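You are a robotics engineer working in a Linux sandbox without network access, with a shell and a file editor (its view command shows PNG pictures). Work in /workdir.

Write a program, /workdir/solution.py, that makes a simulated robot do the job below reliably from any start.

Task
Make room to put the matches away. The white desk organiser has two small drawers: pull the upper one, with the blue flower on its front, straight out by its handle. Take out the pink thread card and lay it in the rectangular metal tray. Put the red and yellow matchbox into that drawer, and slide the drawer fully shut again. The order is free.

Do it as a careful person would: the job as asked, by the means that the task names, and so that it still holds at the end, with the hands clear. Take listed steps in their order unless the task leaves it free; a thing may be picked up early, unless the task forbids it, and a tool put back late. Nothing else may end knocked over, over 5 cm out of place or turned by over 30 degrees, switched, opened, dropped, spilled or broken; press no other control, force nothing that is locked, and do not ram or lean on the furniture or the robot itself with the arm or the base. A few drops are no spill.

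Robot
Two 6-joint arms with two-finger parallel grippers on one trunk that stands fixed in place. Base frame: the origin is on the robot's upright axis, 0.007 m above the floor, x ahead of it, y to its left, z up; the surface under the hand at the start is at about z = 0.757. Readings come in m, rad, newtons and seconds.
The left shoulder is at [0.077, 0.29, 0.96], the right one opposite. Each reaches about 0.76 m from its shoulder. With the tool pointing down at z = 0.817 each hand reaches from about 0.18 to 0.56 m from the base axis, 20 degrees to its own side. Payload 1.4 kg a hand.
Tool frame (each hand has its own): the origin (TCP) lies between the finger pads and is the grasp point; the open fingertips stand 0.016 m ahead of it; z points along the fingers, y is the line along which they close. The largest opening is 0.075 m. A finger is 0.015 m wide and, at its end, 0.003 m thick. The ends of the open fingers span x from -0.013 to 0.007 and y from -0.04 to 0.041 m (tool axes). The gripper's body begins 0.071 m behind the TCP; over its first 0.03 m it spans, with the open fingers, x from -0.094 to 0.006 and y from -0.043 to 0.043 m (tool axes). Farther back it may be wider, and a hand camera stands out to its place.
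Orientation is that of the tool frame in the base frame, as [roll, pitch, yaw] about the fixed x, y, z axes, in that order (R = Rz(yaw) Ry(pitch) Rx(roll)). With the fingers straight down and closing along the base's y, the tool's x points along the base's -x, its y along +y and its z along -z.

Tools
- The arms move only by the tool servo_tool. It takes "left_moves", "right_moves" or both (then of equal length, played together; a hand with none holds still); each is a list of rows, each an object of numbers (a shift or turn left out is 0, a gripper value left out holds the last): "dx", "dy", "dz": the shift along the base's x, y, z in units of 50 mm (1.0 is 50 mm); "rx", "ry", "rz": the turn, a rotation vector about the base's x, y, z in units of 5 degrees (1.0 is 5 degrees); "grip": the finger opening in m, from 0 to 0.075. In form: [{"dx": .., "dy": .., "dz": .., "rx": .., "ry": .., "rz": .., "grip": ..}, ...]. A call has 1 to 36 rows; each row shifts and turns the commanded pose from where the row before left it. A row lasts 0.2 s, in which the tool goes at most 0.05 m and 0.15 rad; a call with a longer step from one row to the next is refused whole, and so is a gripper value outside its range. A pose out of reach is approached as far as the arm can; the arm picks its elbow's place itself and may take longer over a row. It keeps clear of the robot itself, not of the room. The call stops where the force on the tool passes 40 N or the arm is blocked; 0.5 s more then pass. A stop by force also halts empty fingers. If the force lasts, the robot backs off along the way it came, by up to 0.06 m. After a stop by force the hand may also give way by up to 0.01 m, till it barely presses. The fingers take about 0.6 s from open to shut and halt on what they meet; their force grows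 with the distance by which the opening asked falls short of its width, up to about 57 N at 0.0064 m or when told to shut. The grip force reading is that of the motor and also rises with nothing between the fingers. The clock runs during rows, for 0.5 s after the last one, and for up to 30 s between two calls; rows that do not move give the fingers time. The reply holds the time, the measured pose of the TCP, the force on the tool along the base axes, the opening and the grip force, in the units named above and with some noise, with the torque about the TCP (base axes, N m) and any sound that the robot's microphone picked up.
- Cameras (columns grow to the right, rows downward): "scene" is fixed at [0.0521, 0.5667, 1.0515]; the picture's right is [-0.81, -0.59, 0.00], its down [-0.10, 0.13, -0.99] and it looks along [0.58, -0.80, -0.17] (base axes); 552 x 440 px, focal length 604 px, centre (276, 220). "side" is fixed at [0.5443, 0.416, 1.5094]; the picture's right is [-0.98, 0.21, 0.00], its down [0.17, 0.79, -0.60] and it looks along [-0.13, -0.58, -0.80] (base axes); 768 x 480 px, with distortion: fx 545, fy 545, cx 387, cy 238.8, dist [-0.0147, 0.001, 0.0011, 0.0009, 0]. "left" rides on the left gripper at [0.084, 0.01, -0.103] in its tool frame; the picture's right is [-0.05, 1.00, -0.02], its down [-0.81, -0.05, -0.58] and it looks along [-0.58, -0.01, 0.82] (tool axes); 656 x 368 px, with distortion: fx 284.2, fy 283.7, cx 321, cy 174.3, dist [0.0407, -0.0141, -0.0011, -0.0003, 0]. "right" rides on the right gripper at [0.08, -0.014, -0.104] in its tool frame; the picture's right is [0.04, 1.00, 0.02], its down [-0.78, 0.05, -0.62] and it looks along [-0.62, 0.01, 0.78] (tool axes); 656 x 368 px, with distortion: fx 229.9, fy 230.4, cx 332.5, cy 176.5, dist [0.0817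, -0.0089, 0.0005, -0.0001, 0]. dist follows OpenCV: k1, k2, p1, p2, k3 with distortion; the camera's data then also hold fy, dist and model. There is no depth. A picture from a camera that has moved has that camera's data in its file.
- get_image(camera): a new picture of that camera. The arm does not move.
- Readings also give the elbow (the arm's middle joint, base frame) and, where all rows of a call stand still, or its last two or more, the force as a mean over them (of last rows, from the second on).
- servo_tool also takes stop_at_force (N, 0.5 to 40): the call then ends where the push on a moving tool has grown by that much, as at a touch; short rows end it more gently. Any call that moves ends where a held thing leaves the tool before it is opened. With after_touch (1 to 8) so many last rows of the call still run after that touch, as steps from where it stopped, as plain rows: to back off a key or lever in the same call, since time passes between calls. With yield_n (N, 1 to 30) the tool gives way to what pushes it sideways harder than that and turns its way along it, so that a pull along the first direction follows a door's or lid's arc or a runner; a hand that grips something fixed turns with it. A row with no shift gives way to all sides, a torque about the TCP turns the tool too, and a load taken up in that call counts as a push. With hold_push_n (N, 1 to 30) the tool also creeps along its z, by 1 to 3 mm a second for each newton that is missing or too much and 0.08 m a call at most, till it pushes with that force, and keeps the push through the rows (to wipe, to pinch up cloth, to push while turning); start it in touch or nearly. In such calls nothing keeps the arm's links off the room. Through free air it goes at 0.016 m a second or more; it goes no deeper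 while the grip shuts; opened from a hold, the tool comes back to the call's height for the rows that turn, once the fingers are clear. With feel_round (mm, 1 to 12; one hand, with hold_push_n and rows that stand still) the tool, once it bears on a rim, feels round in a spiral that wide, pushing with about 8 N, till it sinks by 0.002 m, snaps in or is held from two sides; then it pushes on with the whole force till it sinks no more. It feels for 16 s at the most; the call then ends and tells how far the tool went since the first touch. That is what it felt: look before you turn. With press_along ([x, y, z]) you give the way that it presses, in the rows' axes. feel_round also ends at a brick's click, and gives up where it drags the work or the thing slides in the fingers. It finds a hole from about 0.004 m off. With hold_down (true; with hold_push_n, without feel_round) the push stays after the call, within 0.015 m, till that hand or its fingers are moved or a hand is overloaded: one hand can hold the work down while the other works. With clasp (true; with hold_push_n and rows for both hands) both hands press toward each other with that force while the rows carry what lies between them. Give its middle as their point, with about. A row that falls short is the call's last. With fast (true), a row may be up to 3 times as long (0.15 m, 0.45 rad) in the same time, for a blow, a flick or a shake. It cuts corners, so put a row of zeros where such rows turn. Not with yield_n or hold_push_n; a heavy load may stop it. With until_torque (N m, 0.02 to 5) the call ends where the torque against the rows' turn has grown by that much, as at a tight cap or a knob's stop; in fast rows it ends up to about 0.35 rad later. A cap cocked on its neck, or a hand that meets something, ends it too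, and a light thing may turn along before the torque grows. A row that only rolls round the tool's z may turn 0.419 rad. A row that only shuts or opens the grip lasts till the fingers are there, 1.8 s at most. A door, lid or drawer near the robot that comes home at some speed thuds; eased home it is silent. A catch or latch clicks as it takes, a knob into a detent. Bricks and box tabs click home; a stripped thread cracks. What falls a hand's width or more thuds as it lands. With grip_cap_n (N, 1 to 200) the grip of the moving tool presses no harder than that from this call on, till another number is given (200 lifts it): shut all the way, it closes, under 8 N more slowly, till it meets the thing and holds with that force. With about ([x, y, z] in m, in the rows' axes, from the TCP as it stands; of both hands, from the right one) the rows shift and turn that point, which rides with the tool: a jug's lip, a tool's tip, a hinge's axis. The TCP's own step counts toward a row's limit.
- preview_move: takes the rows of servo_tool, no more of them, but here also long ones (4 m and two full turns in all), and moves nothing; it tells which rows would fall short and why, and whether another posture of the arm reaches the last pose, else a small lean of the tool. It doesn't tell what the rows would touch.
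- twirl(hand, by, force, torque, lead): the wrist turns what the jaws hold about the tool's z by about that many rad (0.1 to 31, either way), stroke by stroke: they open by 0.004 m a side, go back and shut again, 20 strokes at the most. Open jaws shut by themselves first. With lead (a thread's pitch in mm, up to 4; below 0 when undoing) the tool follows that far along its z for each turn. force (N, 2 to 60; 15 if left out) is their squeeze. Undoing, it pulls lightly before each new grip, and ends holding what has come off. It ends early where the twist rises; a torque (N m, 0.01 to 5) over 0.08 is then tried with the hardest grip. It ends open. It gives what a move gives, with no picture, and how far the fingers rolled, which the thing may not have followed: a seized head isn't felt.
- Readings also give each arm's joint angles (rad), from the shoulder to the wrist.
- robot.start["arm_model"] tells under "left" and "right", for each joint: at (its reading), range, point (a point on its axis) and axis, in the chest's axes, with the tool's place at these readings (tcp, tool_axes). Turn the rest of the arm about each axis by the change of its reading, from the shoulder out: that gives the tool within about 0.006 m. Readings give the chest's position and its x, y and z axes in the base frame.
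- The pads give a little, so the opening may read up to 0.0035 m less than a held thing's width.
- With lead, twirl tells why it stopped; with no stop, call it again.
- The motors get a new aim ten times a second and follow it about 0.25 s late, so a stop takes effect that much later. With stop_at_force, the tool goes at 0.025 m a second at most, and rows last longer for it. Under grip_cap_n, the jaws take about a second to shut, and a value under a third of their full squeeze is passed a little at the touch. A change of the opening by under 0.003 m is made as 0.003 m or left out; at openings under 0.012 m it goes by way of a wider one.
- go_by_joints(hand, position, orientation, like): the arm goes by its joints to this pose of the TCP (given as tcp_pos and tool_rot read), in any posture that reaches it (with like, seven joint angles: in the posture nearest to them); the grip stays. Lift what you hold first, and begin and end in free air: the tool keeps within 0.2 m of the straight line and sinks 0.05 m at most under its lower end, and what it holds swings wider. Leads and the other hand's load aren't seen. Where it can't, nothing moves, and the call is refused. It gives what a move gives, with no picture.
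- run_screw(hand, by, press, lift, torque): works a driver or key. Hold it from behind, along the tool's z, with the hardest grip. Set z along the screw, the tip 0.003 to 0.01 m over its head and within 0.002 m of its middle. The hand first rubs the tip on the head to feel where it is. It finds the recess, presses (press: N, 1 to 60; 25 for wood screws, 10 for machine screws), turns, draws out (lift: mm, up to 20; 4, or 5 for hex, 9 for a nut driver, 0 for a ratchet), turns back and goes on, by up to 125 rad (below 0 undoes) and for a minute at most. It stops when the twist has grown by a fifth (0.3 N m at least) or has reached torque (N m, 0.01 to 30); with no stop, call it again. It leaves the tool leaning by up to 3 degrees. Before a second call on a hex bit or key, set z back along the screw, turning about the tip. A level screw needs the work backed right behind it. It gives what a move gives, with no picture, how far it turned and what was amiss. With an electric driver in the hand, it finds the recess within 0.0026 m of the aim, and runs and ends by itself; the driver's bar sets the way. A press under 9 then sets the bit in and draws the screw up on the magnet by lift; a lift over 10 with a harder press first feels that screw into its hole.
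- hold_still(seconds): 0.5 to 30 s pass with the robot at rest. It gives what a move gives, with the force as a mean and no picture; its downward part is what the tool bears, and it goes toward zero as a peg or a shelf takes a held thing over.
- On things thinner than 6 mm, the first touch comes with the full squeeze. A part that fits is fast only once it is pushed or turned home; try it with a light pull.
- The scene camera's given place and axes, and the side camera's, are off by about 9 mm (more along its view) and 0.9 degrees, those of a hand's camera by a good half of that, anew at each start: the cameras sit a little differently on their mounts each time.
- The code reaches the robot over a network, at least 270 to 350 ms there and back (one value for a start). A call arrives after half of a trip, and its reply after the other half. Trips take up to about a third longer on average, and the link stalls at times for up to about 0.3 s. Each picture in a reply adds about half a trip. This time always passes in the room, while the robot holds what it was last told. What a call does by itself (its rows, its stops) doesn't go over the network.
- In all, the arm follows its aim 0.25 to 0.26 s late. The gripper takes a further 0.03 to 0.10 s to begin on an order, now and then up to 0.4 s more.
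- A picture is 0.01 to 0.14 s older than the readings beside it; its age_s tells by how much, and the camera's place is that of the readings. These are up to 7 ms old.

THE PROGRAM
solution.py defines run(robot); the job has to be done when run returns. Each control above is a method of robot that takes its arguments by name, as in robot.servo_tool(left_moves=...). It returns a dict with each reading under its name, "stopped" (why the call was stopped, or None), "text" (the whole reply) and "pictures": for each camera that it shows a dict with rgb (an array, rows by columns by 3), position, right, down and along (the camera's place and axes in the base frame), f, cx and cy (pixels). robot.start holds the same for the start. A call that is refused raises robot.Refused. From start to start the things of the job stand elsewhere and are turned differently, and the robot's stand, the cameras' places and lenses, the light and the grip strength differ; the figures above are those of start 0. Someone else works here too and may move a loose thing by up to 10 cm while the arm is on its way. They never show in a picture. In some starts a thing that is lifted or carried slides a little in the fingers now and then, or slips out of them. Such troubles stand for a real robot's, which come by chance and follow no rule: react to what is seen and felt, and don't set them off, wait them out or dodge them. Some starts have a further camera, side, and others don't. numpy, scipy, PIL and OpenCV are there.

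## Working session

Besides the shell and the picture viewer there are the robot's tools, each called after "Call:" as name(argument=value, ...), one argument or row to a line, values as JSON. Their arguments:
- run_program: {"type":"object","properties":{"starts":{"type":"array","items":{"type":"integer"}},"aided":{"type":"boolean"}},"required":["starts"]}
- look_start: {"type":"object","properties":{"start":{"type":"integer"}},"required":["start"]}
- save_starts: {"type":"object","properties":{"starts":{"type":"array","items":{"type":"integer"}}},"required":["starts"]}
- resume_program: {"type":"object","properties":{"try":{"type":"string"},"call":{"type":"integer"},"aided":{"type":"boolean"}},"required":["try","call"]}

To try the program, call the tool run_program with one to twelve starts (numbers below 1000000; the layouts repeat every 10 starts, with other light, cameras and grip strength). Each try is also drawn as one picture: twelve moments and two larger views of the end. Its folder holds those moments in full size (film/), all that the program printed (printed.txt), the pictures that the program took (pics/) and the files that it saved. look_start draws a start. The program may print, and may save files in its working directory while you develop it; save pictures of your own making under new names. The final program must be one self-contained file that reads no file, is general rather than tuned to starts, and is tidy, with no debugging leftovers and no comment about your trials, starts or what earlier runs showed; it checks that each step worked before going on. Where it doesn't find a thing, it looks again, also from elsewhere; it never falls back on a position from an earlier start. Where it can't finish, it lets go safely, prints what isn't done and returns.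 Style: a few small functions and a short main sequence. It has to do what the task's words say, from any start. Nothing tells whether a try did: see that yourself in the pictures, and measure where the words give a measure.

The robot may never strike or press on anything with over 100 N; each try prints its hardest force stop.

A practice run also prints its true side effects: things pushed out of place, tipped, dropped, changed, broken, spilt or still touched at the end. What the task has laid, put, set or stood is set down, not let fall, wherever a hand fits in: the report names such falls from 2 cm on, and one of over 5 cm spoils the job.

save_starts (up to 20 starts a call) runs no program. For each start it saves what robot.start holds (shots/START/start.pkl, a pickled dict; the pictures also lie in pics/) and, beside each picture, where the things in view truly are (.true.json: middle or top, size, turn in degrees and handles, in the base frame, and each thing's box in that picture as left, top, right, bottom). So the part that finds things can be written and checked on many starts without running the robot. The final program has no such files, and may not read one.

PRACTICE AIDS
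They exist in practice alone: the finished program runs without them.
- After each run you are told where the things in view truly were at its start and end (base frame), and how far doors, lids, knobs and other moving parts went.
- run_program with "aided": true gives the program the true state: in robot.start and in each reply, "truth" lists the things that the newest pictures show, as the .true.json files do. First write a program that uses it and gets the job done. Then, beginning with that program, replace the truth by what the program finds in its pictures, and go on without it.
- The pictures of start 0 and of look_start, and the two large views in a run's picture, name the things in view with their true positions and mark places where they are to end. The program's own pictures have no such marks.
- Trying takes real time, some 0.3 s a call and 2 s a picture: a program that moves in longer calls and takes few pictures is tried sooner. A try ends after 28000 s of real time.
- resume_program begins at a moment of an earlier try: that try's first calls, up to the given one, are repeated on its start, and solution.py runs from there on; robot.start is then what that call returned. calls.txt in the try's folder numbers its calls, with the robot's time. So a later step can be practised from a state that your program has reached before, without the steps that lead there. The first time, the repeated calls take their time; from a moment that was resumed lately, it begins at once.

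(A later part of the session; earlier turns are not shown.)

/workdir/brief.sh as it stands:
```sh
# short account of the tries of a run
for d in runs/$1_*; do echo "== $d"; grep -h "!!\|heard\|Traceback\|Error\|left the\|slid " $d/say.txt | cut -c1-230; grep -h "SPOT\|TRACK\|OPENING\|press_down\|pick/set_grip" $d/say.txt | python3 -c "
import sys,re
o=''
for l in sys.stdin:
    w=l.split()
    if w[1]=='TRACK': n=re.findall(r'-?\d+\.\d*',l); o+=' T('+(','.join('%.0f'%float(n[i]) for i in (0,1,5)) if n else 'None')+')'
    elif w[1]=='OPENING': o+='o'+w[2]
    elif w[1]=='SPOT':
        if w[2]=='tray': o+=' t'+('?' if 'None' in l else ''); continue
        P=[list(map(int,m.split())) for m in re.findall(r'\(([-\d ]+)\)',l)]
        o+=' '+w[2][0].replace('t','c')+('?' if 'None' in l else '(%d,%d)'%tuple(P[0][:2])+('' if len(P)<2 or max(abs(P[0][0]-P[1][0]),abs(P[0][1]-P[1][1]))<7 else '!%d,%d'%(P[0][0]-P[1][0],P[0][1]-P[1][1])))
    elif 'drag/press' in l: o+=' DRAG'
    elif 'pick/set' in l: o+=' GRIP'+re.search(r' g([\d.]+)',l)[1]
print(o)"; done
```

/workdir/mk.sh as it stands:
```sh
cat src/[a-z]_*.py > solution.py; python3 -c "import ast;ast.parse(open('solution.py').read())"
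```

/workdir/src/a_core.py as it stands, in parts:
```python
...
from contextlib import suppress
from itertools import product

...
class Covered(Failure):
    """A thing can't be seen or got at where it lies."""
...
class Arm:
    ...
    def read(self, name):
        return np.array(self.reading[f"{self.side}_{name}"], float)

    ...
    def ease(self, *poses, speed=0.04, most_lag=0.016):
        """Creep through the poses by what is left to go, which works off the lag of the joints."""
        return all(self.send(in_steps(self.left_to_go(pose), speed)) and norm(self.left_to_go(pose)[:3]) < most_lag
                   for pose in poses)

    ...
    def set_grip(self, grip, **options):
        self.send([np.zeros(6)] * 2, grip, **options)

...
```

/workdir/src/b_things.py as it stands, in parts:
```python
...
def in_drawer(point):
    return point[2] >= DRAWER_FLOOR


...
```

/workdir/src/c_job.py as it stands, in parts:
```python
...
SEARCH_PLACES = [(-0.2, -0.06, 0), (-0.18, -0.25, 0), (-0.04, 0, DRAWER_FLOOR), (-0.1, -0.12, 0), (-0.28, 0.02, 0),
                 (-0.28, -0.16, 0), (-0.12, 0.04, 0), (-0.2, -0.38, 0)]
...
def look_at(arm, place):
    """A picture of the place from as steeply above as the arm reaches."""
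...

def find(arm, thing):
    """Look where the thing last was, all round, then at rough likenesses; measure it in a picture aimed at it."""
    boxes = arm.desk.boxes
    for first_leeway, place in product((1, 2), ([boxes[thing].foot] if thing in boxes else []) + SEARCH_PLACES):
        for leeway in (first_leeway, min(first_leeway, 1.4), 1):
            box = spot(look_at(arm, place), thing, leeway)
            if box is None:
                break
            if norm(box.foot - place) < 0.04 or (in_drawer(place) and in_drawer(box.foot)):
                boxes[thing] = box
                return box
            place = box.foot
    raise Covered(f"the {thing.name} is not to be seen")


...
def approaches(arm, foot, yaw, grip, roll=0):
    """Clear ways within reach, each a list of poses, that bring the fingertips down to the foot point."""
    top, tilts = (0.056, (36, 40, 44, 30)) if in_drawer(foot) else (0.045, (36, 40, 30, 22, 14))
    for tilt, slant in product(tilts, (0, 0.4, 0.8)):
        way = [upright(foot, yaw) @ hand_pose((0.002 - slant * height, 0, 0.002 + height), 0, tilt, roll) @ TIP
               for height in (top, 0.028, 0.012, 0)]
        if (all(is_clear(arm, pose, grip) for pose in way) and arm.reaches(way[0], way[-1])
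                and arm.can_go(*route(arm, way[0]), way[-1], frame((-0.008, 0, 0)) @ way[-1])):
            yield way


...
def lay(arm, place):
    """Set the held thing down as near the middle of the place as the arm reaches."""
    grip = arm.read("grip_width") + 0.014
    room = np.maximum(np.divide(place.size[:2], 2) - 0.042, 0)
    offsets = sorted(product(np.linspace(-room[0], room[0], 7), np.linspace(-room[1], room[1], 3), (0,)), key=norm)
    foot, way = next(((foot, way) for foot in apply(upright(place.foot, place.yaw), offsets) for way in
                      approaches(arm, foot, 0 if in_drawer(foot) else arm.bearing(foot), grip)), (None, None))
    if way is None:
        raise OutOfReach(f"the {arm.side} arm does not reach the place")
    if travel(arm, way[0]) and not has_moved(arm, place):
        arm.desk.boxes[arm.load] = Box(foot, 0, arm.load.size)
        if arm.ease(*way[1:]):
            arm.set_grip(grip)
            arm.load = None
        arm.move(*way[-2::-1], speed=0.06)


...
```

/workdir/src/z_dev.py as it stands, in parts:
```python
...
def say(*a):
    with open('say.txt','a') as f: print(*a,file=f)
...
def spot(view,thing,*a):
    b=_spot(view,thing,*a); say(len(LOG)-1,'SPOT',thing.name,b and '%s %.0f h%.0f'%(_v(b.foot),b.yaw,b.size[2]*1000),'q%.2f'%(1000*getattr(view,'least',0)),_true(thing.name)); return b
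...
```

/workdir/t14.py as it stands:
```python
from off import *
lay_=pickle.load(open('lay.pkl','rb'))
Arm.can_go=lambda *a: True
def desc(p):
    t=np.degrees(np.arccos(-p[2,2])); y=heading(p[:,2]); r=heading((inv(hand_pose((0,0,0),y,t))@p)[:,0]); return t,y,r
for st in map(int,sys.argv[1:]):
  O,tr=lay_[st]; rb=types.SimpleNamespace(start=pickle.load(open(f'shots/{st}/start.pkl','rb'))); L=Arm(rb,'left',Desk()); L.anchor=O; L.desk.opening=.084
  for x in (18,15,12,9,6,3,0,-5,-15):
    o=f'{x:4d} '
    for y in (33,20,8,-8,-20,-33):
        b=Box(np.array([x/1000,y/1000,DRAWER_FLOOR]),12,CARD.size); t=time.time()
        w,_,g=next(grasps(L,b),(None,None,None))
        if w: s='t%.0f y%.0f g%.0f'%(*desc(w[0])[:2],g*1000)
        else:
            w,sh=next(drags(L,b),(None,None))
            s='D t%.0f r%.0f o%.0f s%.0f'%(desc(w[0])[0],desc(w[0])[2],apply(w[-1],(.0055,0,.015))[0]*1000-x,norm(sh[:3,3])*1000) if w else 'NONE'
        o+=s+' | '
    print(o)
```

Call:
run_program(
  starts=[60,54,58,57],
  aided=true,
)

```text
start 60: the program ran to its end; ended at 384 s after 206 calls; force stops 0; side effects: none; picture: runs/033_start60/film.png
truly, at the start (base frame, m): upper organiser drawer middle [0.665, 0.098, 0.823], slid to 0.0 (shut 0.0, open 0.085); pink thread card middle [0.657, 0.092, 0.822], turned -84.0 degrees; candle tray top [0.416, -0.21, 0.769], turned 1.0 degrees; matchbox middle [0.499, 0.013, 0.775], turned -62.0 degrees; hot plate knob middle [0.306, 0.612, 0.793], turned to 0.0 degrees (shut 0.0, open 240.0); wax pan middle [0.385, 0.691, 0.859], turned 98.0 degrees; steel spoon middle [0.31, 0.483, 0.77], turned -95.0 degrees; hot plate middle [0.392, 0.634, 0.794], turned -94.0 degrees; wax-filled foil mould middle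 [0.389, 0.43, 0.768], turned 87.0 degrees; square felt mat middle [0.4, 0.634, 0.762], its own corners [[0.318, 0.737, 0.762], [0.3, 0.55, 0.762], [0.481, 0.533, 0.762], [0.499, 0.719, 0.762]], 100% lying open; foil mould middle [0.448, 0.489, 0.768], turned 139.0 degrees; foil mould middle [0.428, 0.444, 0.768], turned 122.0 degrees; foil mould middle [0.477, 0.46, 0.768], turned -141.0 degrees; cooling tray middle [0.416, -0.21, 0.773], turned 1.0 degrees; foil mould middle [0.445, 0.396, 0.768], turned -75.0 degrees; foil mould middle [0.48, 0.418, 0.768], turned -93.0 degrees
truly, at the end (base frame, m): upper organiser drawer middle [0.666, 0.094, 0.823], slid to 0.0 (shut 0.0, open 0.085); pink thread card middle [0.418, -0.216, 0.775], turned -146.0 degrees; candle tray top [0.416, -0.21, 0.769], turned 1.0 degrees; matchbox middle [0.657, 0.097, 0.826], turned -7.0 degrees; sponge middle [0.285, -0.427, 0.781]; steel spoon middle [0.31, 0.483, 0.77], turned -95.0 degrees; foil mould middle [0.359, 0.288, 0.768], turned 34.0 degrees; wax-filled foil mould middle [0.389, 0.43, 0.768], turned 87.0 degrees; plastic wax scraper middle [0.361, -0.516, 0.772], turned 74.0 degrees; foil mould middle [0.428, 0.444, 0.768], turned 122.0 degrees; foil mould middle [0.445, 0.396, 0.768], turned -75.0 degrees; foil mould middle [0.414, 0.243, 0.768], turned -75.0 degrees; foil mould middle [0.453, 0.311, 0.768], turned -111.0 degrees; hot plate knob middle [0.306, 0.612, 0.793], turned to 0.0 degrees (shut 0.0, open 240.0); foil mould middle [0.448, 0.489, 0.768], turned 139.0 degrees; wax pellet tub middle [0.488, -0.508, 0.803], turned -96.0 degrees
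truly, parts that move: upper organiser drawer slides from 0 (shut) to 85 (open) mm: 0 at the start, 0 to 84.2 on the way, 0 at the end; hot plate knob turns from 0 (shut) to 240 (open) degrees: 0 at the start, 0 to 0 on the way, 0 at the end; lower organiser drawer slides from 0 (shut) to 85 (open) mm: 0 at the start, 0 to 0 on the way, 0 at the end
FALSE FIND thread card
done

start 54: the program ran to its end; ended at 417 s after 240 calls; force stops 0; side effects: none; picture: runs/033_start54/film.png
truly, at the start (base frame, m): upper organiser drawer middle [0.632, 0.221, 0.829], slid to 0.0 (shut 0.0, open 0.085); pink thread card middle [0.625, 0.214, 0.828], turned -74.0 degrees; candle tray top [0.439, -0.071, 0.774], turned -135.0 degrees; matchbox middle [0.445, 0.17, 0.78], turned -166.0 degrees; foil mould middle [0.313, 0.365, 0.773], turned 70.0 degrees; foil mould middle [0.408, 0.329, 0.773], turned -80.0 degrees; foil mould middle [0.383, 0.408, 0.773], turned -110.0 degrees; cooling tray middle [0.439, -0.071, 0.778], turned -135.0 degrees; foil mould middle [0.428, 0.392, 0.773], turned 142.0 degrees; foil mould middle [0.366, 0.479, 0.773], turned -65.0 degrees; wax-filled foil mould middle [0.305, 0.503, 0.773], turned 97.0 degrees; foil mould middle [0.446, 0.43, 0.773], turned 23.0 degrees; foil mould middle [0.411, 0.468, 0.773], turned 60.0 degrees; tabbed wick middle [0.503, 0.363, 0.772], turned 159.0 degrees; foil mould middle [0.34, 0.524, 0.773], turned 133.0 degrees; tabbed wick middle [0.516, 0.363, 0.773], turned -4.0 degrees
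truly, at the end (base frame, m): upper organiser drawer middle [0.633, 0.22, 0.829], slid to 0.0 (shut 0.0, open 0.085); pink thread card middle [0.442, -0.079, 0.78], turned -135.0 degrees; candle tray top [0.439, -0.071, 0.774], turned -135.0 degrees; matchbox middle [0.622, 0.221, 0.832], turned -179.0 degrees; foil mould middle [0.313, 0.365, 0.773], turned 70.0 degrees; wax-filled foil mould middle [0.305, 0.503, 0.773], turned 97.0 degrees; foil mould middle [0.383, 0.408, 0.773], turned -110.0 degrees; sponge middle [0.353, -0.359, 0.787]; foil mould middle [0.366, 0.479, 0.773], turned -65.0 degrees; foil mould middle [0.408, 0.329, 0.773], turned -80.0 degrees; foil mould middle [0.34, 0.524, 0.773], turned 133.0 degrees; foil mould middle [0.428, 0.392, 0.773], turned 142.0 degrees; foil mould middle [0.411, 0.468, 0.773], turned 60.0 degrees; steel spoon middle [0.218, 0.542, 0.775], turned -85.0 degrees; foil mould middle [0.397, 0.507, 0.773], turned -83.0 degrees; foil mould middle [0.446, 0.43, 0.773], turned 23.0 degrees
truly, parts that move: upper organiser drawer slides from 0 (shut) to 85 (open) mm: 0 at the start, 0 to 84 on the way, 0 at the end; lower organiser drawer slides from 0 (shut) to 85 (open) mm: 0 at the start, 0 to 0 on the way, 0 at the end
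done

start 58: the program ran to its end; ended at 432 s after 226 calls; force stops 0; side effects: none; picture: runs/033_start58/film.png
truly, at the start (base frame, m): upper organiser drawer middle [0.6, 0.236, 0.819], slid to 0.0 (shut 0.0, open 0.085); pink thread card middle [0.594, 0.228, 0.818], turned -74.0 degrees; candle tray top [0.323, -0.059, 0.764], turned -150.0 degrees; matchbox middle [0.363, 0.219, 0.77], turned -65.0 degrees; cooling tray middle [0.323, -0.059, 0.768], turned -150.0 degrees; foil mould middle [0.357, 0.332, 0.764], turned -85.0 degrees; foil mould middle [0.329, 0.384, 0.764], turned -136.0 degrees; foil mould middle [0.398, 0.385, 0.764], turned 169.0 degrees; foil mould middle [0.253, 0.382, 0.764], turned 24.0 degrees; foil mould middle [0.31, 0.455, 0.764], turned -60.0 degrees; tabbed wick middle [0.468, 0.385, 0.762], turned 159.0 degrees; foil mould middle [0.41, 0.451, 0.764], turned 24.0 degrees; super glue tube middle [0.576, 0.402, 0.915], turned 3.0 degrees; tabbed wick middle [0.482, 0.384, 0.763], turned -3.0 degrees; tabbed wick middle [0.474, 0.394, 0.762], turned 46.0 degrees; tabbed wick middle [0.466, 0.423, 0.77], turned 1.0 degrees
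truly, at the end (base frame, m): upper organiser drawer middle [0.598, 0.232, 0.819], slid to 0.0 (shut 0.0, open 0.085); pink thread card middle [0.327, -0.072, 0.77], turned -144.0 degrees; candle tray top [0.323, -0.059, 0.764], turned -150.0 degrees; matchbox middle [0.596, 0.231, 0.822], turned 2.0 degrees; foil mould middle [0.253, 0.382, 0.764], turned 24.0 degrees; foil mould middle [0.329, 0.384, 0.764], turned -136.0 degrees; foil mould middle [0.31, 0.455, 0.764], turned -60.0 degrees; sponge middle [0.328, -0.339, 0.777]; foil mould middle [0.357, 0.332, 0.764], turned -85.0 degrees; foil mould middle [0.398, 0.385, 0.764], turned 169.0 degrees; foil mould middle [0.303, 0.543, 0.764], turned 133.0 degrees; plastic wax scraper middle [0.419, -0.413, 0.767], turned 85.0 degrees; foil mould middle [0.375, 0.489, 0.764], turned 60.0 degrees; foil mould middle [0.41, 0.451, 0.764], turned 24.0 degrees; foil mould middle [0.36, 0.527, 0.764], turned -82.0 degrees; foil mould middle [0.349, 0.567, 0.764], turned -130.0 degrees
truly, parts that move: upper organiser drawer slides from 0 (shut) to 85 (open) mm: 0 at the start, 0 to 84.7 on the way, 0 at the end; lower organiser drawer slides from 0 (shut) to 85 (open) mm: 0 at the start, 0 to 0 on the way, 0 at the end
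done

start 57: the program ran to its end; ended at 366 s after 194 calls; force stops 0; side effects: none; picture: runs/033_start57/film.png
truly, at the start (base frame, m): upper organiser drawer middle [0.661, 0.172, 0.831], slid to 0.0 (shut 0.0, open 0.085); pink thread card middle [0.654, 0.165, 0.83], turned -77.0 degrees; candle tray top [0.356, -0.064, 0.776], turned -96.0 degrees; matchbox middle [0.38, 0.19, 0.782], turned -19.0 degrees; foil mould middle [0.313, 0.325, 0.776], turned 26.0 degrees; cooling tray middle [0.356, -0.064, 0.78], turned -96.0 degrees; foil mould middle [0.392, 0.329, 0.776], turned -101.0 degrees; foil mould middle [0.414, 0.395, 0.776], turned -66.0 degrees; foil mould middle [0.466, 0.305, 0.776], turned -149.0 degrees; foil mould middle [0.464, 0.347, 0.776], turned 138.0 degrees; wax-filled foil mould middle [0.348, 0.465, 0.775], turned 93.0 degrees; foil mould middle [0.452, 0.425, 0.776], turned 56.0 degrees; foil mould middle [0.484, 0.384, 0.776], turned 20.0 degrees; foil mould middle [0.385, 0.484, 0.776], turned 129.0 degrees; foil mould middle [0.44, 0.464, 0.776], turned -86.0 degrees; tabbed wick middle [0.537, 0.314, 0.774], turned 155.0 degrees
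truly, at the end (base frame, m): upper organiser drawer middle [0.659, 0.169, 0.831], slid to 0.0 (shut 0.0, open 0.085); pink thread card middle [0.36, -0.069, 0.782], turned -141.0 degrees; candle tray top [0.356, -0.065, 0.776], turned -96.0 degrees; matchbox middle [0.652, 0.168, 0.834], turned -3.0 degrees; sponge middle [0.344, -0.397, 0.789]; foil mould middle [0.313, 0.325, 0.776], turned 26.0 degrees; wax-filled foil mould middle [0.348, 0.465, 0.775], turned 93.0 degrees; steel spoon middle [0.264, 0.509, 0.778], turned -89.0 degrees; foil mould middle [0.392, 0.329, 0.776], turned -101.0 degrees; plastic wax scraper middle [0.43, -0.478, 0.779], turned 81.0 degrees; foil mould middle [0.414, 0.395, 0.776], turned -66.0 degrees; foil mould middle [0.385, 0.484, 0.776], turned 129.0 degrees; foil mould middle [0.44, 0.464, 0.776], turned -86.0 degrees; foil mould middle [0.452, 0.425, 0.776], turned 56.0 degrees; foil mould middle [0.399, 0.531, 0.776], turned 146.0 degrees; foil mould middle [0.464, 0.347, 0.776], turned 138.0 degrees
truly, parts that move: upper organiser drawer slides from 0 (shut) to 85 (open) mm: 0 at the start, 0 to 83.6 on the way, 0 at the end; lower organiser drawer slides from 0 (shut) to 85 (open) mm: 0 at the start, 0 to 0 on the way, 0 at the end
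done
```

```bash
cd /workdir && for n in 033; do sh brief.sh $n | sed -E 's/ T\([^)]*\)(oNone|o[-0-9.]+)?//g' | cut -c1-900; done
```

```text
== runs/033_start54
196 L push/ease t328 tip (4 -14 65) lag (6 -2 -7) F (-8 1 4) g0.0 0.1   heard: thud
 t t c? c? c? c? c? c? c? c? c? c? c? c? c? c? c? c? t m(-137,-42) m(-138,-41) m(-138,-41) m(-140,-41) GRIP49.7 m(-229,-124)!3,-8 t c(-43,-7) c(-43,-8) GRIP44.4 t t c(-149,-298)!8,-10 m(-227,-126)!3,-7 m? m? m(-308,-83) m(-306,-86) m(-306,-85) GRIP49.7 m(-46,1) m? m? m? m? m? m? m? m? m? m? m? m? m? m? m? m? m? m?
== runs/033_start57
 t t c? c? c? c? c? c? c? c? c? c? c? c? c? c? c? c? t m(-230,21) m(-232,21) t c(-43,-7) c(-41,-7) GRIP44.5 t t c(-246,-247)!4,-10 m(-230,20) m(-229,20) GRIP49.8 m(-41,-1) m? m? m? m? m? m? m? m? m? m? m? m? m? m? m? m? m? m?
== runs/033_start58
36 L find/look_at t68 tip (-313 24 127) lag (0 0 0) F (3 -2 0) g74.9 0.1 !!  left hand out of reach, approached as far as the arm can: row 8 (row 8: the arm would meet the robot's body; short by 0.021 m and 0.017 rad)
52 L find/look_at t97 tip (-311 29 121) lag (0 0 0) F (1 -0 0) g74.9 0.1 !!  left hand out of reach, approached as far as the arm can: row 8 (row 8: the arm would meet the robot's body; short by 0.02 m and 0.017 rad)
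107 LEFT lay (-6 9 -13) !! lag
146 LEFT lay (-10 0 -14) !! lag
155 LEFT lay (-8 1 -14) !! lag
199 L find/look_at t380 tip (-312 21 123) lag (0 0 0) F (1 -1 1) g74.9 0.1 !!  left hand out of reach, approached as far as the arm can: row 8 (row 8: the arm would meet the robot's body; short by 0.026 m and 0.017 rad)
217 L find/look_at t414 tip (-314 20 129) lag (0 0 0) F (3 -4 1) g74.9 0.0 !!  left hand out of reach, approached as far as the arm can: row 8 (row 8: the arm would meet the robot's body; short by 0.023 m and 0.017 rad)
 t t c? c? c? c? c? c? c? c? c? c? c? c? c? c? c(-165,71)!-209,78 c? c? t m(-191,-2) m(-191,-2) t c(-45,-7) c(-44,-7) GRIP44.6 t t t t c(-238,-303)!2,-13 m(-191,-4) m(-186,-3) GRIP49.8 m(-40,-1) m? m? m? m? m? m? m? m? m? m? m? m? m? m? m? m? m? m?
== runs/033_start60
 t t c? c? c? c? c? c? c? c? c? c? c(-79,50)!-122,57 t m(-104,-105) m(-106,-102) m(-107,-102) m(-104,-104) GRIP49.8 m(-199,-120) t c(-44,-7) c(-44,-8) GRIP44.5 t t c(-152,-351)!7,-12 m(-199,-121) m(-199,-120) GRIP49.8 m(-46,1) m? m? m? m? m? m? m? m? m? m? m? m? m? m? m? m? m? m?
```

```bash
cd /workdir && grep -n "SPOT thread" runs/033_start60/say.txt | sed -n 11p; awk '$1>=100 && $1<=162' runs/033_start58/say.txt | grep -v "TRACK\|OPENING" | cut -c1-140; for d in runs/033_* runs/030_*; do grep -h "LEFT lay" $d/say.txt | sed 's/.*lay//' | tr -d '\n'; echo; done
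```

```text
51:47 SPOT thread card (-79 50 52) 2 h30 q3.92 true (43 -7 57) 12 tilt 0
100 L bring/pick t195 tip (-49 -4 100) lag (7 -2 9) F (-1 -0 -3) g44.2 8.6  
102 L bring/lay t200 tip (-245 -285 50) lag (6 -2 0) F (-3 3 0) g44.2 8.1  
103 HELD card true (-247 -279 40) 124 tilt 3 box true (-187 -1 10) 22 tilt 0
104 SPOT tray (-236 -298 4) 24 h16 q0.00 true (-243 -276 8) 27 tilt 0
105 L lay/ease t203 tip (-240 -286 36) lag (7 -3 -1) F (-3 3 1) g44.2 8.2  
105 LEFT lay (1 -1 -2) 
106 L lay/ease t205 tip (-236 -292 22) lag (5 1 -5) F (-2 1 2) g44.2 7.9  
106 LEFT lay (-3 4 -4) 
107 L lay/ease t206 tip (-233 -297 19) lag (-1 10 -18) F (-2 2 6) g44.6 8.7  
107 LEFT lay (-6 9 -13) !! lag
108 L bring/lay t208 tip (-245 -281 40) lag (6 -6 11) F (-2 0 -3) g44.2 8.4  
109 L find/look_at t210 tip (-274 -237 126) lag (4 -3 3) F (3 -2 -0) g44.2 8.0  
110 SPOT tray (-244 -286 4) 28 h16 q0.00 true (-243 -276 8) 27 tilt 0
112 L bring/lay t214 tip (-245 -287 56) lag (2 -0 -5) F (1 0 2) g44.2 8.6  
113 HELD card true (-247 -281 47) 123 tilt 0 box true (-187 -1 10) 22 tilt 0
114 SPOT tray (-236 -298 4) 24 h16 q0.00 true (-243 -276 8) 27 tilt 0
115 L lay/ease t217 tip (-245 -287 34) lag (3 -1 -5) F (0 0 2) g44.2 8.2  
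115 LEFT lay (2 -1 0) 
116 L lay/ease t218 tip (-243 -288 19) lag (4 -1 -6) F (-1 0 2) g44.2 8.2  
116 LEFT lay (0 -0 -1) 
117 L lay/ease t220 tip (-238 -296 18) lag (-1 7 -17) F (-4 5 7) g44.2 8.6  
117 LEFT lay (-5 8 -11) 
118 L lay/set_grip t221 tip (-239 -293 12) lag (0 4 -11) F (-0 1 4) g58.4 0.0  
119 L bring/lay t224 tip (-249 -280 42) lag (6 -7 9) F (-0 -0 -3) g58.4 0.0  
120 L find/look_at t226 tip (-277 -232 126) lag (4 -8 3) F (-2 2 -2) g58.4 0.0  
121 SPOT tray (-244 -286 4) 28 h16 q0.00 true (-243 -276 8) 27 tilt 0
122 L bring/set_grip t228 tip (-277 -233 128) lag (4 -7 1) F (-2 3 -1) g74.9 0.0  
123 L find/look_at t229 tip (-277 -235 129) lag (4 -5 -0) F (2 -1 0) g74.9 0.1  
124 SPOT thread card (-238 -303 0) 124 h12 q0.70 true (-240 -290 10) 123 tilt 0
125 L slide_drawer/inspect_drawer t234 tip (-112 1 145) lag (6 -1 -0) F (-6 -0 -1) g74.9 0.1  
127 R slide_drawer/park t236 tip (-349 -672 220) lag (0 -2 0) F (1 1 -1) g0.0 32.6  
128 L locate_drawer/look_at t238 tip (-87 2 179) lag (4 -2 0) F (-8 2 -3) g74.9 0.1  
130 L bring/set_grip t241 tip (-87 2 179) lag (4 -2 0) F (-5 0 -2) g74.9 0.1  
131 L find/look_at t243 tip (-244 17 123) lag (0 -2 2) F (3 -2 1) g74.9 0.1  
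132 SPOT matchbox (-191 -4 0) 22 h20 q0.49 true (-187 -1 10) 22 tilt 0
134 L bring/pick t247 tip (-194 -3 48) lag (4 -2 -1) F (-1 -2 1) g74.9 0.1  
135 SPOT matchbox (-186 -3 0) 22 h20 q0.43 true (-187 -1 10) 22 tilt 0
136 L pick/ease t250 tip (-186 -5 29) lag (4 -3 0) F (-3 -1 2) g74.9 0.1  
136 LEFT pick (1 -0 1) 
137 L pick/ease t251 tip (-182 -6 16) lag (2 -2 -2) F (-0 -0 3) g74.9 0.0  
137 LEFT pick (-3 0 -2) 
138 L pick/ease t252 tip (-185 -6 2) lag (1 -2 -2) F (0 -1 3) g74.9 0.0  
138 LEFT pick (-0 1 -0) 
139 L pick/set_grip t256 tip (-185 -6 2) lag (1 -2 -2) F (-1 -0 3) g49.8 8.8  
140 L bring/pick t258 tip (-194 -2 41) lag (9 -2 6) F (0 -1 -3) g49.5 7.0  
142 L bring/lay t263 tip (-45 0 110) lag (3 -0 -0) F (-7 1 -0) g49.5 7.2  
143 HELD card true (-240 -290 10) 123 tilt 0 box true (-49 -1 103) 90 tilt 5
144 L lay/ease t265 tip (-41 -0 85) lag (2 0 -4) F (1 -2 4) g49.5 6.5  
144 LEFT lay (-1 0 -4) 
145 L lay/ease t267 tip (-40 -0 70) lag (1 0 -8) F (-0 -1 4) g49.5 6.7  
145 LEFT lay (-1 0 -4) 
146 L lay/ease t268 tip (-31 -1 68) lag (-10 0 -22) F (-4 0 8) g49.5 7.5  
146 LEFT lay (-10 0 -14) !! lag
147 L bring/lay t270 tip (-49 2 98) lag (7 -2 11) F (0 0 -2) g49.5 7.1  
148 L locate_drawer/look_at t274 tip (-89 4 176) lag (7 -3 3) F (-7 1 -2) g49.5 7.1  
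151 L bring/lay t278 tip (-47 2 106) lag (6 -2 3) F (-8 2 -1) g49.5 7.0  
152 HELD card true (-241 -288 10) 122 tilt 0 box true (-51 1 100) 90 tilt 2
153 L lay/ease t280 tip (-39 -0 88) lag (4 -2 -3) F (-2 -0 1) g49.5 7.5  
153 LEFT lay (-2 0 -6) 
154 L lay/ease t282 tip (-38 -1 69) lag (0 -1 -6) F (5 -2 2) g49.5 7.5  
154 LEFT lay (-3 1 -3) 
155 L lay/ease t283 tip (-33 -2 67) lag (-8 0 -20) F (-2 -0 7) g49.5 6.9  
155 LEFT lay (-8 1 -14) !! lag
156 L bring/lay t286 tip (-47 3 99) lag (5 -2 10) F (2 -2 -3) g49.5 7.1  
157 L locate_drawer/look_at t289 tip (-89 3 178) lag (7 -3 1) F (-9 1 -2) g49.5 7.5  
160 L bring/lay t293 tip (-42 0 109) lag (1 -0 0) F (-5 1 0) g49.5 7.7  
161 HELD card true (-241 -288 10) 122 tilt 0 box true (-47 -2 103) 90 tilt 1
162 L lay/ease t295 tip (-41 0 86) lag (0 -1 -4) F (1 -2 1) g49.5 6.4  
162 LEFT lay (-1 -0 -4) 
 (-2 2 -8)  (1 1 0)  (-0 1 -0)  (1 -1 1)  (-3 3 -4)  (-3 3 -6)  (-2 -0 -5)  (-1 -0 -0)  (-2 -0 -4) 
 (-2 2 -2)  (1 0 -0)  (-1 2 -3)  (-1 0 -5)  (1 -0 2)  (-2 1 -1) 
 (1 -1 -2)  (-3 4 -4)  (-6 9 -13) !! lag (2 -1 0)  (0 -0 -1)  (-5 8 -11)  (-1 0 -4)  (-1 0 -4)  (-10 0 -14) !! lag (-2 0 -6)  (-3 1 -3)  (-8 1 -14) !! lag (-1 -0 -4)  (1 -0 -1)  (-7 2 -12) 
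 (-2 2 -8)  (1 0 -2)  (-1 -0 -1)  (1 1 -2)  (-1 1 -2)  (-3 2 -5)  (-0 -0 -5)  (-1 1 -0)  (0 0 0) 
 (-2 -1 -3)  (-2 2 -2)  (-2 2 -4)  (-1 0 -4)  (-2 0 -2)  (-1 0 -3) 
 (-1 2 -7)  (3 -1 1)  (-1 1 1)  (2 -1 -1)  (-3 2 -5)  (-2 1 -2)  (-2 1 -5)  (-2 1 -1)  (-4 1 -4) 
 (0 0 -1)  (-1 2 -1)  (-1 2 -4)  (-1 -0 -3)  (-0 -1 -1)  (-1 1 -0) 

 (2 -1 -3)  (-3 6 -4)  (-1 2 -3)  (-1 1 -1)  (-3 1 -4)  (-1 1 -1) 
 (0 -1 -1)  (-3 3 -3)  (-1 1 -5) 
```

```bash
cd /workdir && cat > t30.py <<'E'
import glob,re,sys
V=lambda s:[list(map(int,m.split())) for m in re.findall(r'\(([-\d ]+)\)',s)]
for d in sorted(sum((glob.glob('runs/%s_*'%a) for a in sys.argv[1:]),[])):
    o=d[5:]; tip=None; last=None; L=open(d+'/say.txt').read().split('\n')
    for i,l in enumerate(L):
        if ' tip ' in l: tip=V(l)[0]
        if 'SPOT thread' in l or 'SPOT match' in l: last=(V(l) or [None])[-1]; who=int('match' in l)
        if 'pick/set_grip' in l: g=[a-b for a,b in zip(last,tip)]; o+=' | %s z%d grip(%d,%d)'%('cm'[who],tip[2],g[0],g[2])
        if 'HELD' in l: h=V(l)[who]; o+=' held(%d,%d)'%(h[0]-tip[0],h[2]-tip[2])
        if 'lay/set_grip' in l: o+=' lag%d'%V(L[i-1])[0][2]
    print(o)
E
python3 t30.py 018 019 033
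```

```text
018_start22 | c z53 grip(4,5) held(3,-2) lag14 | m z1 grip(-1,9) held(-4,8) lag54
018_start26 | c z53 grip(1,5) held(0,0) lag10 | m z2 grip(0,8) held(-2,9) lag55
018_start27 | c z54 grip(-2,3) held(0,-3) lag15 | m z0 grip(-1,10) held(2,5) lag56
018_start28 | c z53 grip(1,5) held(0,-1) lag12 | m z2 grip(-3,8) held(-5,8) lag54
018_start29 | c z54 grip(1,3) held(-1,3) lag9 | m z1 grip(0,9) held(0,8) lag53
018_start30 | m z2 grip(-7,8) held(-6,9) lag3 | c z53 grip(0,5) held(-3,-3) lag13 | m z2 grip(0,8) held(-2,4) lag59
019_start31 | m z0 grip(-2,10) held(-2,6) lag4 | c z52 grip(1,6) held(-1,0) lag11 | m z2 grip(-1,8) held(-3,5) lag57
019_start32
019_start33 | c z53 grip(1,5) held(2,0) lag15 | m z1 grip(0,9) held(-4,9) lag57
019_start34 | m z1 grip(2,9) held(1,7) lag3 | c z53 grip(3,4) held(-1,-1) lag12 | m z3 grip(-3,7) held(-4,9) lag54
019_start35 | c z53 grip(0,5) held(-3,-1) lag11 | m z1 grip(-1,9) held(-4,9) lag57
019_start36 | c z53 grip(-1,4) held(0,-1) lag11 | m z3 grip(-1,7) held(-5,6) lag58
019_start37 | c z53 grip(-2,4) held(-1,1) lag10 | m z1 grip(-2,9) held(-2,8) lag53
019_start38 | c z53 grip(-1,5) held(-3,-1) lag11 | m z1 grip(-1,9) held(-2,9) lag54
019_start39 | c z53 grip(2,5) held(1,3) lag8 | m z0 grip(1,10) held(3,9) lag52
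019_start40 | m z7 grip(-8,3) held(-5,4) lag7 | c z54 grip(3,4) held(3,-3) lag12 | m z2 grip(2,8) held(1,8) lag55
019_start41 | m z1 grip(-1,9) held(-1,8) lag3 | c z53 grip(1,4) held(-2,2) lag9 | m z2 grip(-1,8) held(-3,7) lag54
019_start43 | c z53 grip(3,4) held(5,-1) lag19 | m z1 grip(0,9) held(-5,8) lag57
033_start54 | m z1 grip(-3,9) held(-3,8) lag0 | c z52 grip(0,6) held(-4,0) lag-6 | m z2 grip(-2,8) held(-7,9) lag-4
033_start57 | c z52 grip(-1,6) held(-1,1) lag-3 | m z1 grip(1,9) held(0,9) lag-1
033_start58 | c z54 grip(-1,4) held(-2,-10) held(-2,-9) lag-11 | m z2 grip(-2,8) held(-4,-7) held(-4,-6) held(-5,-6) lag-12
033_start60 | m z2 grip(-2,8) held(-1,8) lag-1 | c z53 grip(0,4) held(-3,0) lag-5 | m z1 grip(0,9) held(0,8) lag0
```

```bash
cd /workdir && python3 - <<'E'
def rep(a,b):
    global s
    assert s.count(a)==1,a
    s=s.replace(a,b)
p='src/c_job.py'; s=open(p).read()
old=s[s.index('def find(arm, thing):'):s.index('    raise Covered(f"the {thing.name} is not to be seen")')]
rep(old,'''def home_in(arm, thing, place, leeway):
    """The thing as measured in a picture aimed at it, beginning with a look at the place; or None."""
    for _ in range(3):
        box = spot(look_at(arm, place), thing, leeway)
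        if box is None or norm(box.foot - place) < 0.04 or (in_drawer(place) and in_drawer(box.foot)):
            return box
        place = box.foot


def find(arm, thing):
    """Look for the thing where it last was, then all round, and then wherever something is roughly like it."""
    boxes = arm.desk.boxes
    places = ([boxes[thing].foot] if thing in boxes else []) + SEARCH_PLACES
    likenesses = (spot(look_at(arm, place), thing, leeway=2) for place in places)
    for place, leeway in chain(zip(places, repeat(1)), ((box.foot, 1.3) for box in likenesses if box)):
        box = home_in(arm, thing, place, leeway)
        if box:
            boxes[thing] = box
            return box
''')
rep('(0.056, (36, 40, 44, 30))','(0.068, (36, 40, 44, 30))')
rep('''        if arm.ease(*way[1:]):
            arm.set_grip(grip)''','''        if arm.ease(*way[1:], most_lag=0.026):  # a thing that has slid in the fingers touches down early
            arm.set_grip(grip)''')
open(p,'w').write(s)
p='src/a_core.py'; s=open(p).read()
rep('from itertools import product','from itertools import chain, product, repeat')
open(p,'w').write(s)
E
sh mk.sh; python3 t14.py 8 9 | cut -c1-140; sed -i 's/for x in (18,15,12,9,6,3,0,-5,-15)/for x in eval(__import__("os").environ.get("XS","(18,15,12,9,6,3,0,-5,-15)"))/' t14.py; XS="(-22,-27,-32,-38,-44,-52,-60,-66)" python3 t14.py 8 | cut -c1-140
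```

```text
  18 D t44 r90 o-12 s49 | D t44 r90 o-12 s45 | D t44 r90 o-12 s43 | D t44 r-90 o-12 s43 | D t44 r-90 o-12 s45 | D t44 r-90 o-12 s49 | 
  15 D t40 r90 o-10 s47 | D t40 r90 o-10 s43 | D t40 r90 o-10 s41 | D t40 r90 o-10 s41 | D t40 r-90 o-10 s43 | D t40 r-90 o-10 s47 | 
  12 D t40 r90 o-8 s45 | D t40 r90 o-8 s41 | D t40 r90 o-8 s39 | D t40 r90 o-8 s39 | D t40 r-90 o-8 s41 | D t40 r-90 o-8 s45 | 
   9 D t36 r90 o-8 s62 | D t36 r90 o-8 s56 | D t36 r90 o-8 s53 | D t36 r90 o-8 s53 | D t36 r-90 o-8 s56 | D t36 r-90 o-8 s62 | 
   6 D t40 r90 o-1 s59 | D t40 r90 o-1 s53 | D t40 r90 o-1 s50 | D t40 r90 o-1 s50 | D t40 r-90 o-1 s53 | D t40 r-90 o-1 s59 | 
   3 D t36 r90 o-1 s57 | D t36 r90 o-1 s50 | D t36 r90 o-1 s47 | D t36 r90 o-1 s47 | D t36 r-90 o-1 s50 | D t36 r-90 o-1 s57 | 
   0 D t36 r90 o-1 s54 | D t36 r90 o-1 s47 | D t36 r90 o-1 s44 | D t36 r90 o-1 s44 | D t36 r-90 o-1 s47 | D t36 r-90 o-1 s54 | 
  -5 D t36 r90 o-1 s50 | D t36 r90 o-1 s43 | D t36 r90 o-1 s39 | D t36 r90 o-1 s39 | D t36 r-90 o-1 s43 | D t36 r-90 o-1 s50 | 
 -15 D t36 r90 o-1 s43 | D t36 r90 o-1 s34 | D t36 r90 o-1 s29 | D t36 r90 o-1 s29 | D t36 r-90 o-1 s34 | D t36 r-90 o-1 s43 | 
  18 D t44 r90 o-12 s49 | D t44 r90 o-12 s45 | D t44 r90 o-12 s43 | D t44 r-90 o-12 s43 | D t44 r-90 o-12 s45 | D t44 r-90 o-12 s49 | 
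  15 D t40 r90 o-10 s47 | D t40 r90 o-10 s43 | D t40 r90 o-10 s41 | D t40 r90 o-10 s41 | D t40 r-90 o-10 s43 | D t40 r-90 o-10 s47 | 
  12 D t40 r90 o-8 s45 | D t40 r90 o-8 s41 | D t40 r90 o-8 s39 | D t40 r90 o-8 s39 | D t40 r-90 o-8 s41 | D t40 r-90 o-8 s45 | 
   9 D t36 r90 o-8 s62 | D t36 r90 o-8 s56 | D t36 r90 o-8 s53 | D t36 r90 o-8 s53 | D t36 r-90 o-8 s56 | D t36 r-90 o-8 s62 | 
   6 D t40 r90 o-1 s59 | D t40 r90 o-1 s53 | D t40 r90 o-1 s50 | D t40 r90 o-1 s50 | D t40 r-90 o-1 s53 | D t40 r-90 o-1 s59 | 
   3 D t36 r90 o-1 s57 | D t36 r90 o-1 s50 | D t36 r90 o-1 s47 | D t36 r90 o-1 s47 | D t36 r-90 o-1 s50 | D t36 r-90 o-1 s57 | 
   0 D t36 r90 o-1 s54 | D t36 r90 o-1 s47 | D t36 r90 o-1 s44 | D t36 r90 o-1 s44 | D t36 r-90 o-1 s47 | D t36 r-90 o-1 s54 | 
  -5 D t36 r90 o-1 s50 | D t36 r90 o-1 s43 | D t36 r90 o-1 s39 | D t36 r90 o-1 s39 | D t36 r-90 o-1 s43 | D t36 r-90 o-1 s50 | 
 -15 D t36 r90 o-1 s43 | D t36 r90 o-1 s34 | D t36 r90 o-1 s29 | D t36 r90 o-1 s29 | D t36 r-90 o-1 s34 | D t36 r-90 o-1 s43 | 
 -22 D t44 r0 o-1 s39 | D t44 r0 o-1 s29 | D t44 r0 o-1 s22 | D t44 r0 o-1 s22 | D t44 r0 o-1 s29 | D t44 r0 o-1 s39 | 
 -27 D t44 r0 o-1 s37 | D t44 r0 o-1 s26 | t44 y4 g70 | t44 y4 g61 | D t44 r0 o-1 s26 | D t44 r0 o-1 s37 | 
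 -32 D t40 r0 o-1 s35 | D t40 r0 o-1 s23 | t44 y12 g61 | t44 y4 g61 | D t40 r0 o-1 s23 | D t40 r0 o-1 s35 | 
 -38 D t36 r0 o-1 s33 | D t36 r0 o-1 s21 | t44 y12 g70 | t40 y4 g61 | D t36 r0 o-1 s21 | D t36 r0 o-1 s33 | 
 -44 D t36 r0 o-1 s33 | D t36 r0 o-1 s20 | t40 y12 g70 | t36 y4 g61 | D t36 r0 o-1 s20 | D t36 r0 o-1 s33 | 
 -52 D t36 r0 o-1 s34 | D t36 r0 o-1 s22 | t36 y4 g70 | t36 y4 g61 | D t36 r0 o-1 s22 | D t36 r0 o-1 s34 | 
 -60 D t36 r0 o-1 s37 | D t36 r0 o-1 s26 | D t36 r0 o-1 s19 | D t36 r0 o-1 s19 | D t36 r0 o-1 s26 | D t36 r0 o-1 s37 | 
 -66 D t30 r0 o-1 s28 | D t30 r0 o-1 s21 | D t30 r0 o-1 s17 | D t30 r0 o-1 s17 | D t30 r0 o-1 s21 | D t30 r0 o-1 s28 | 
```

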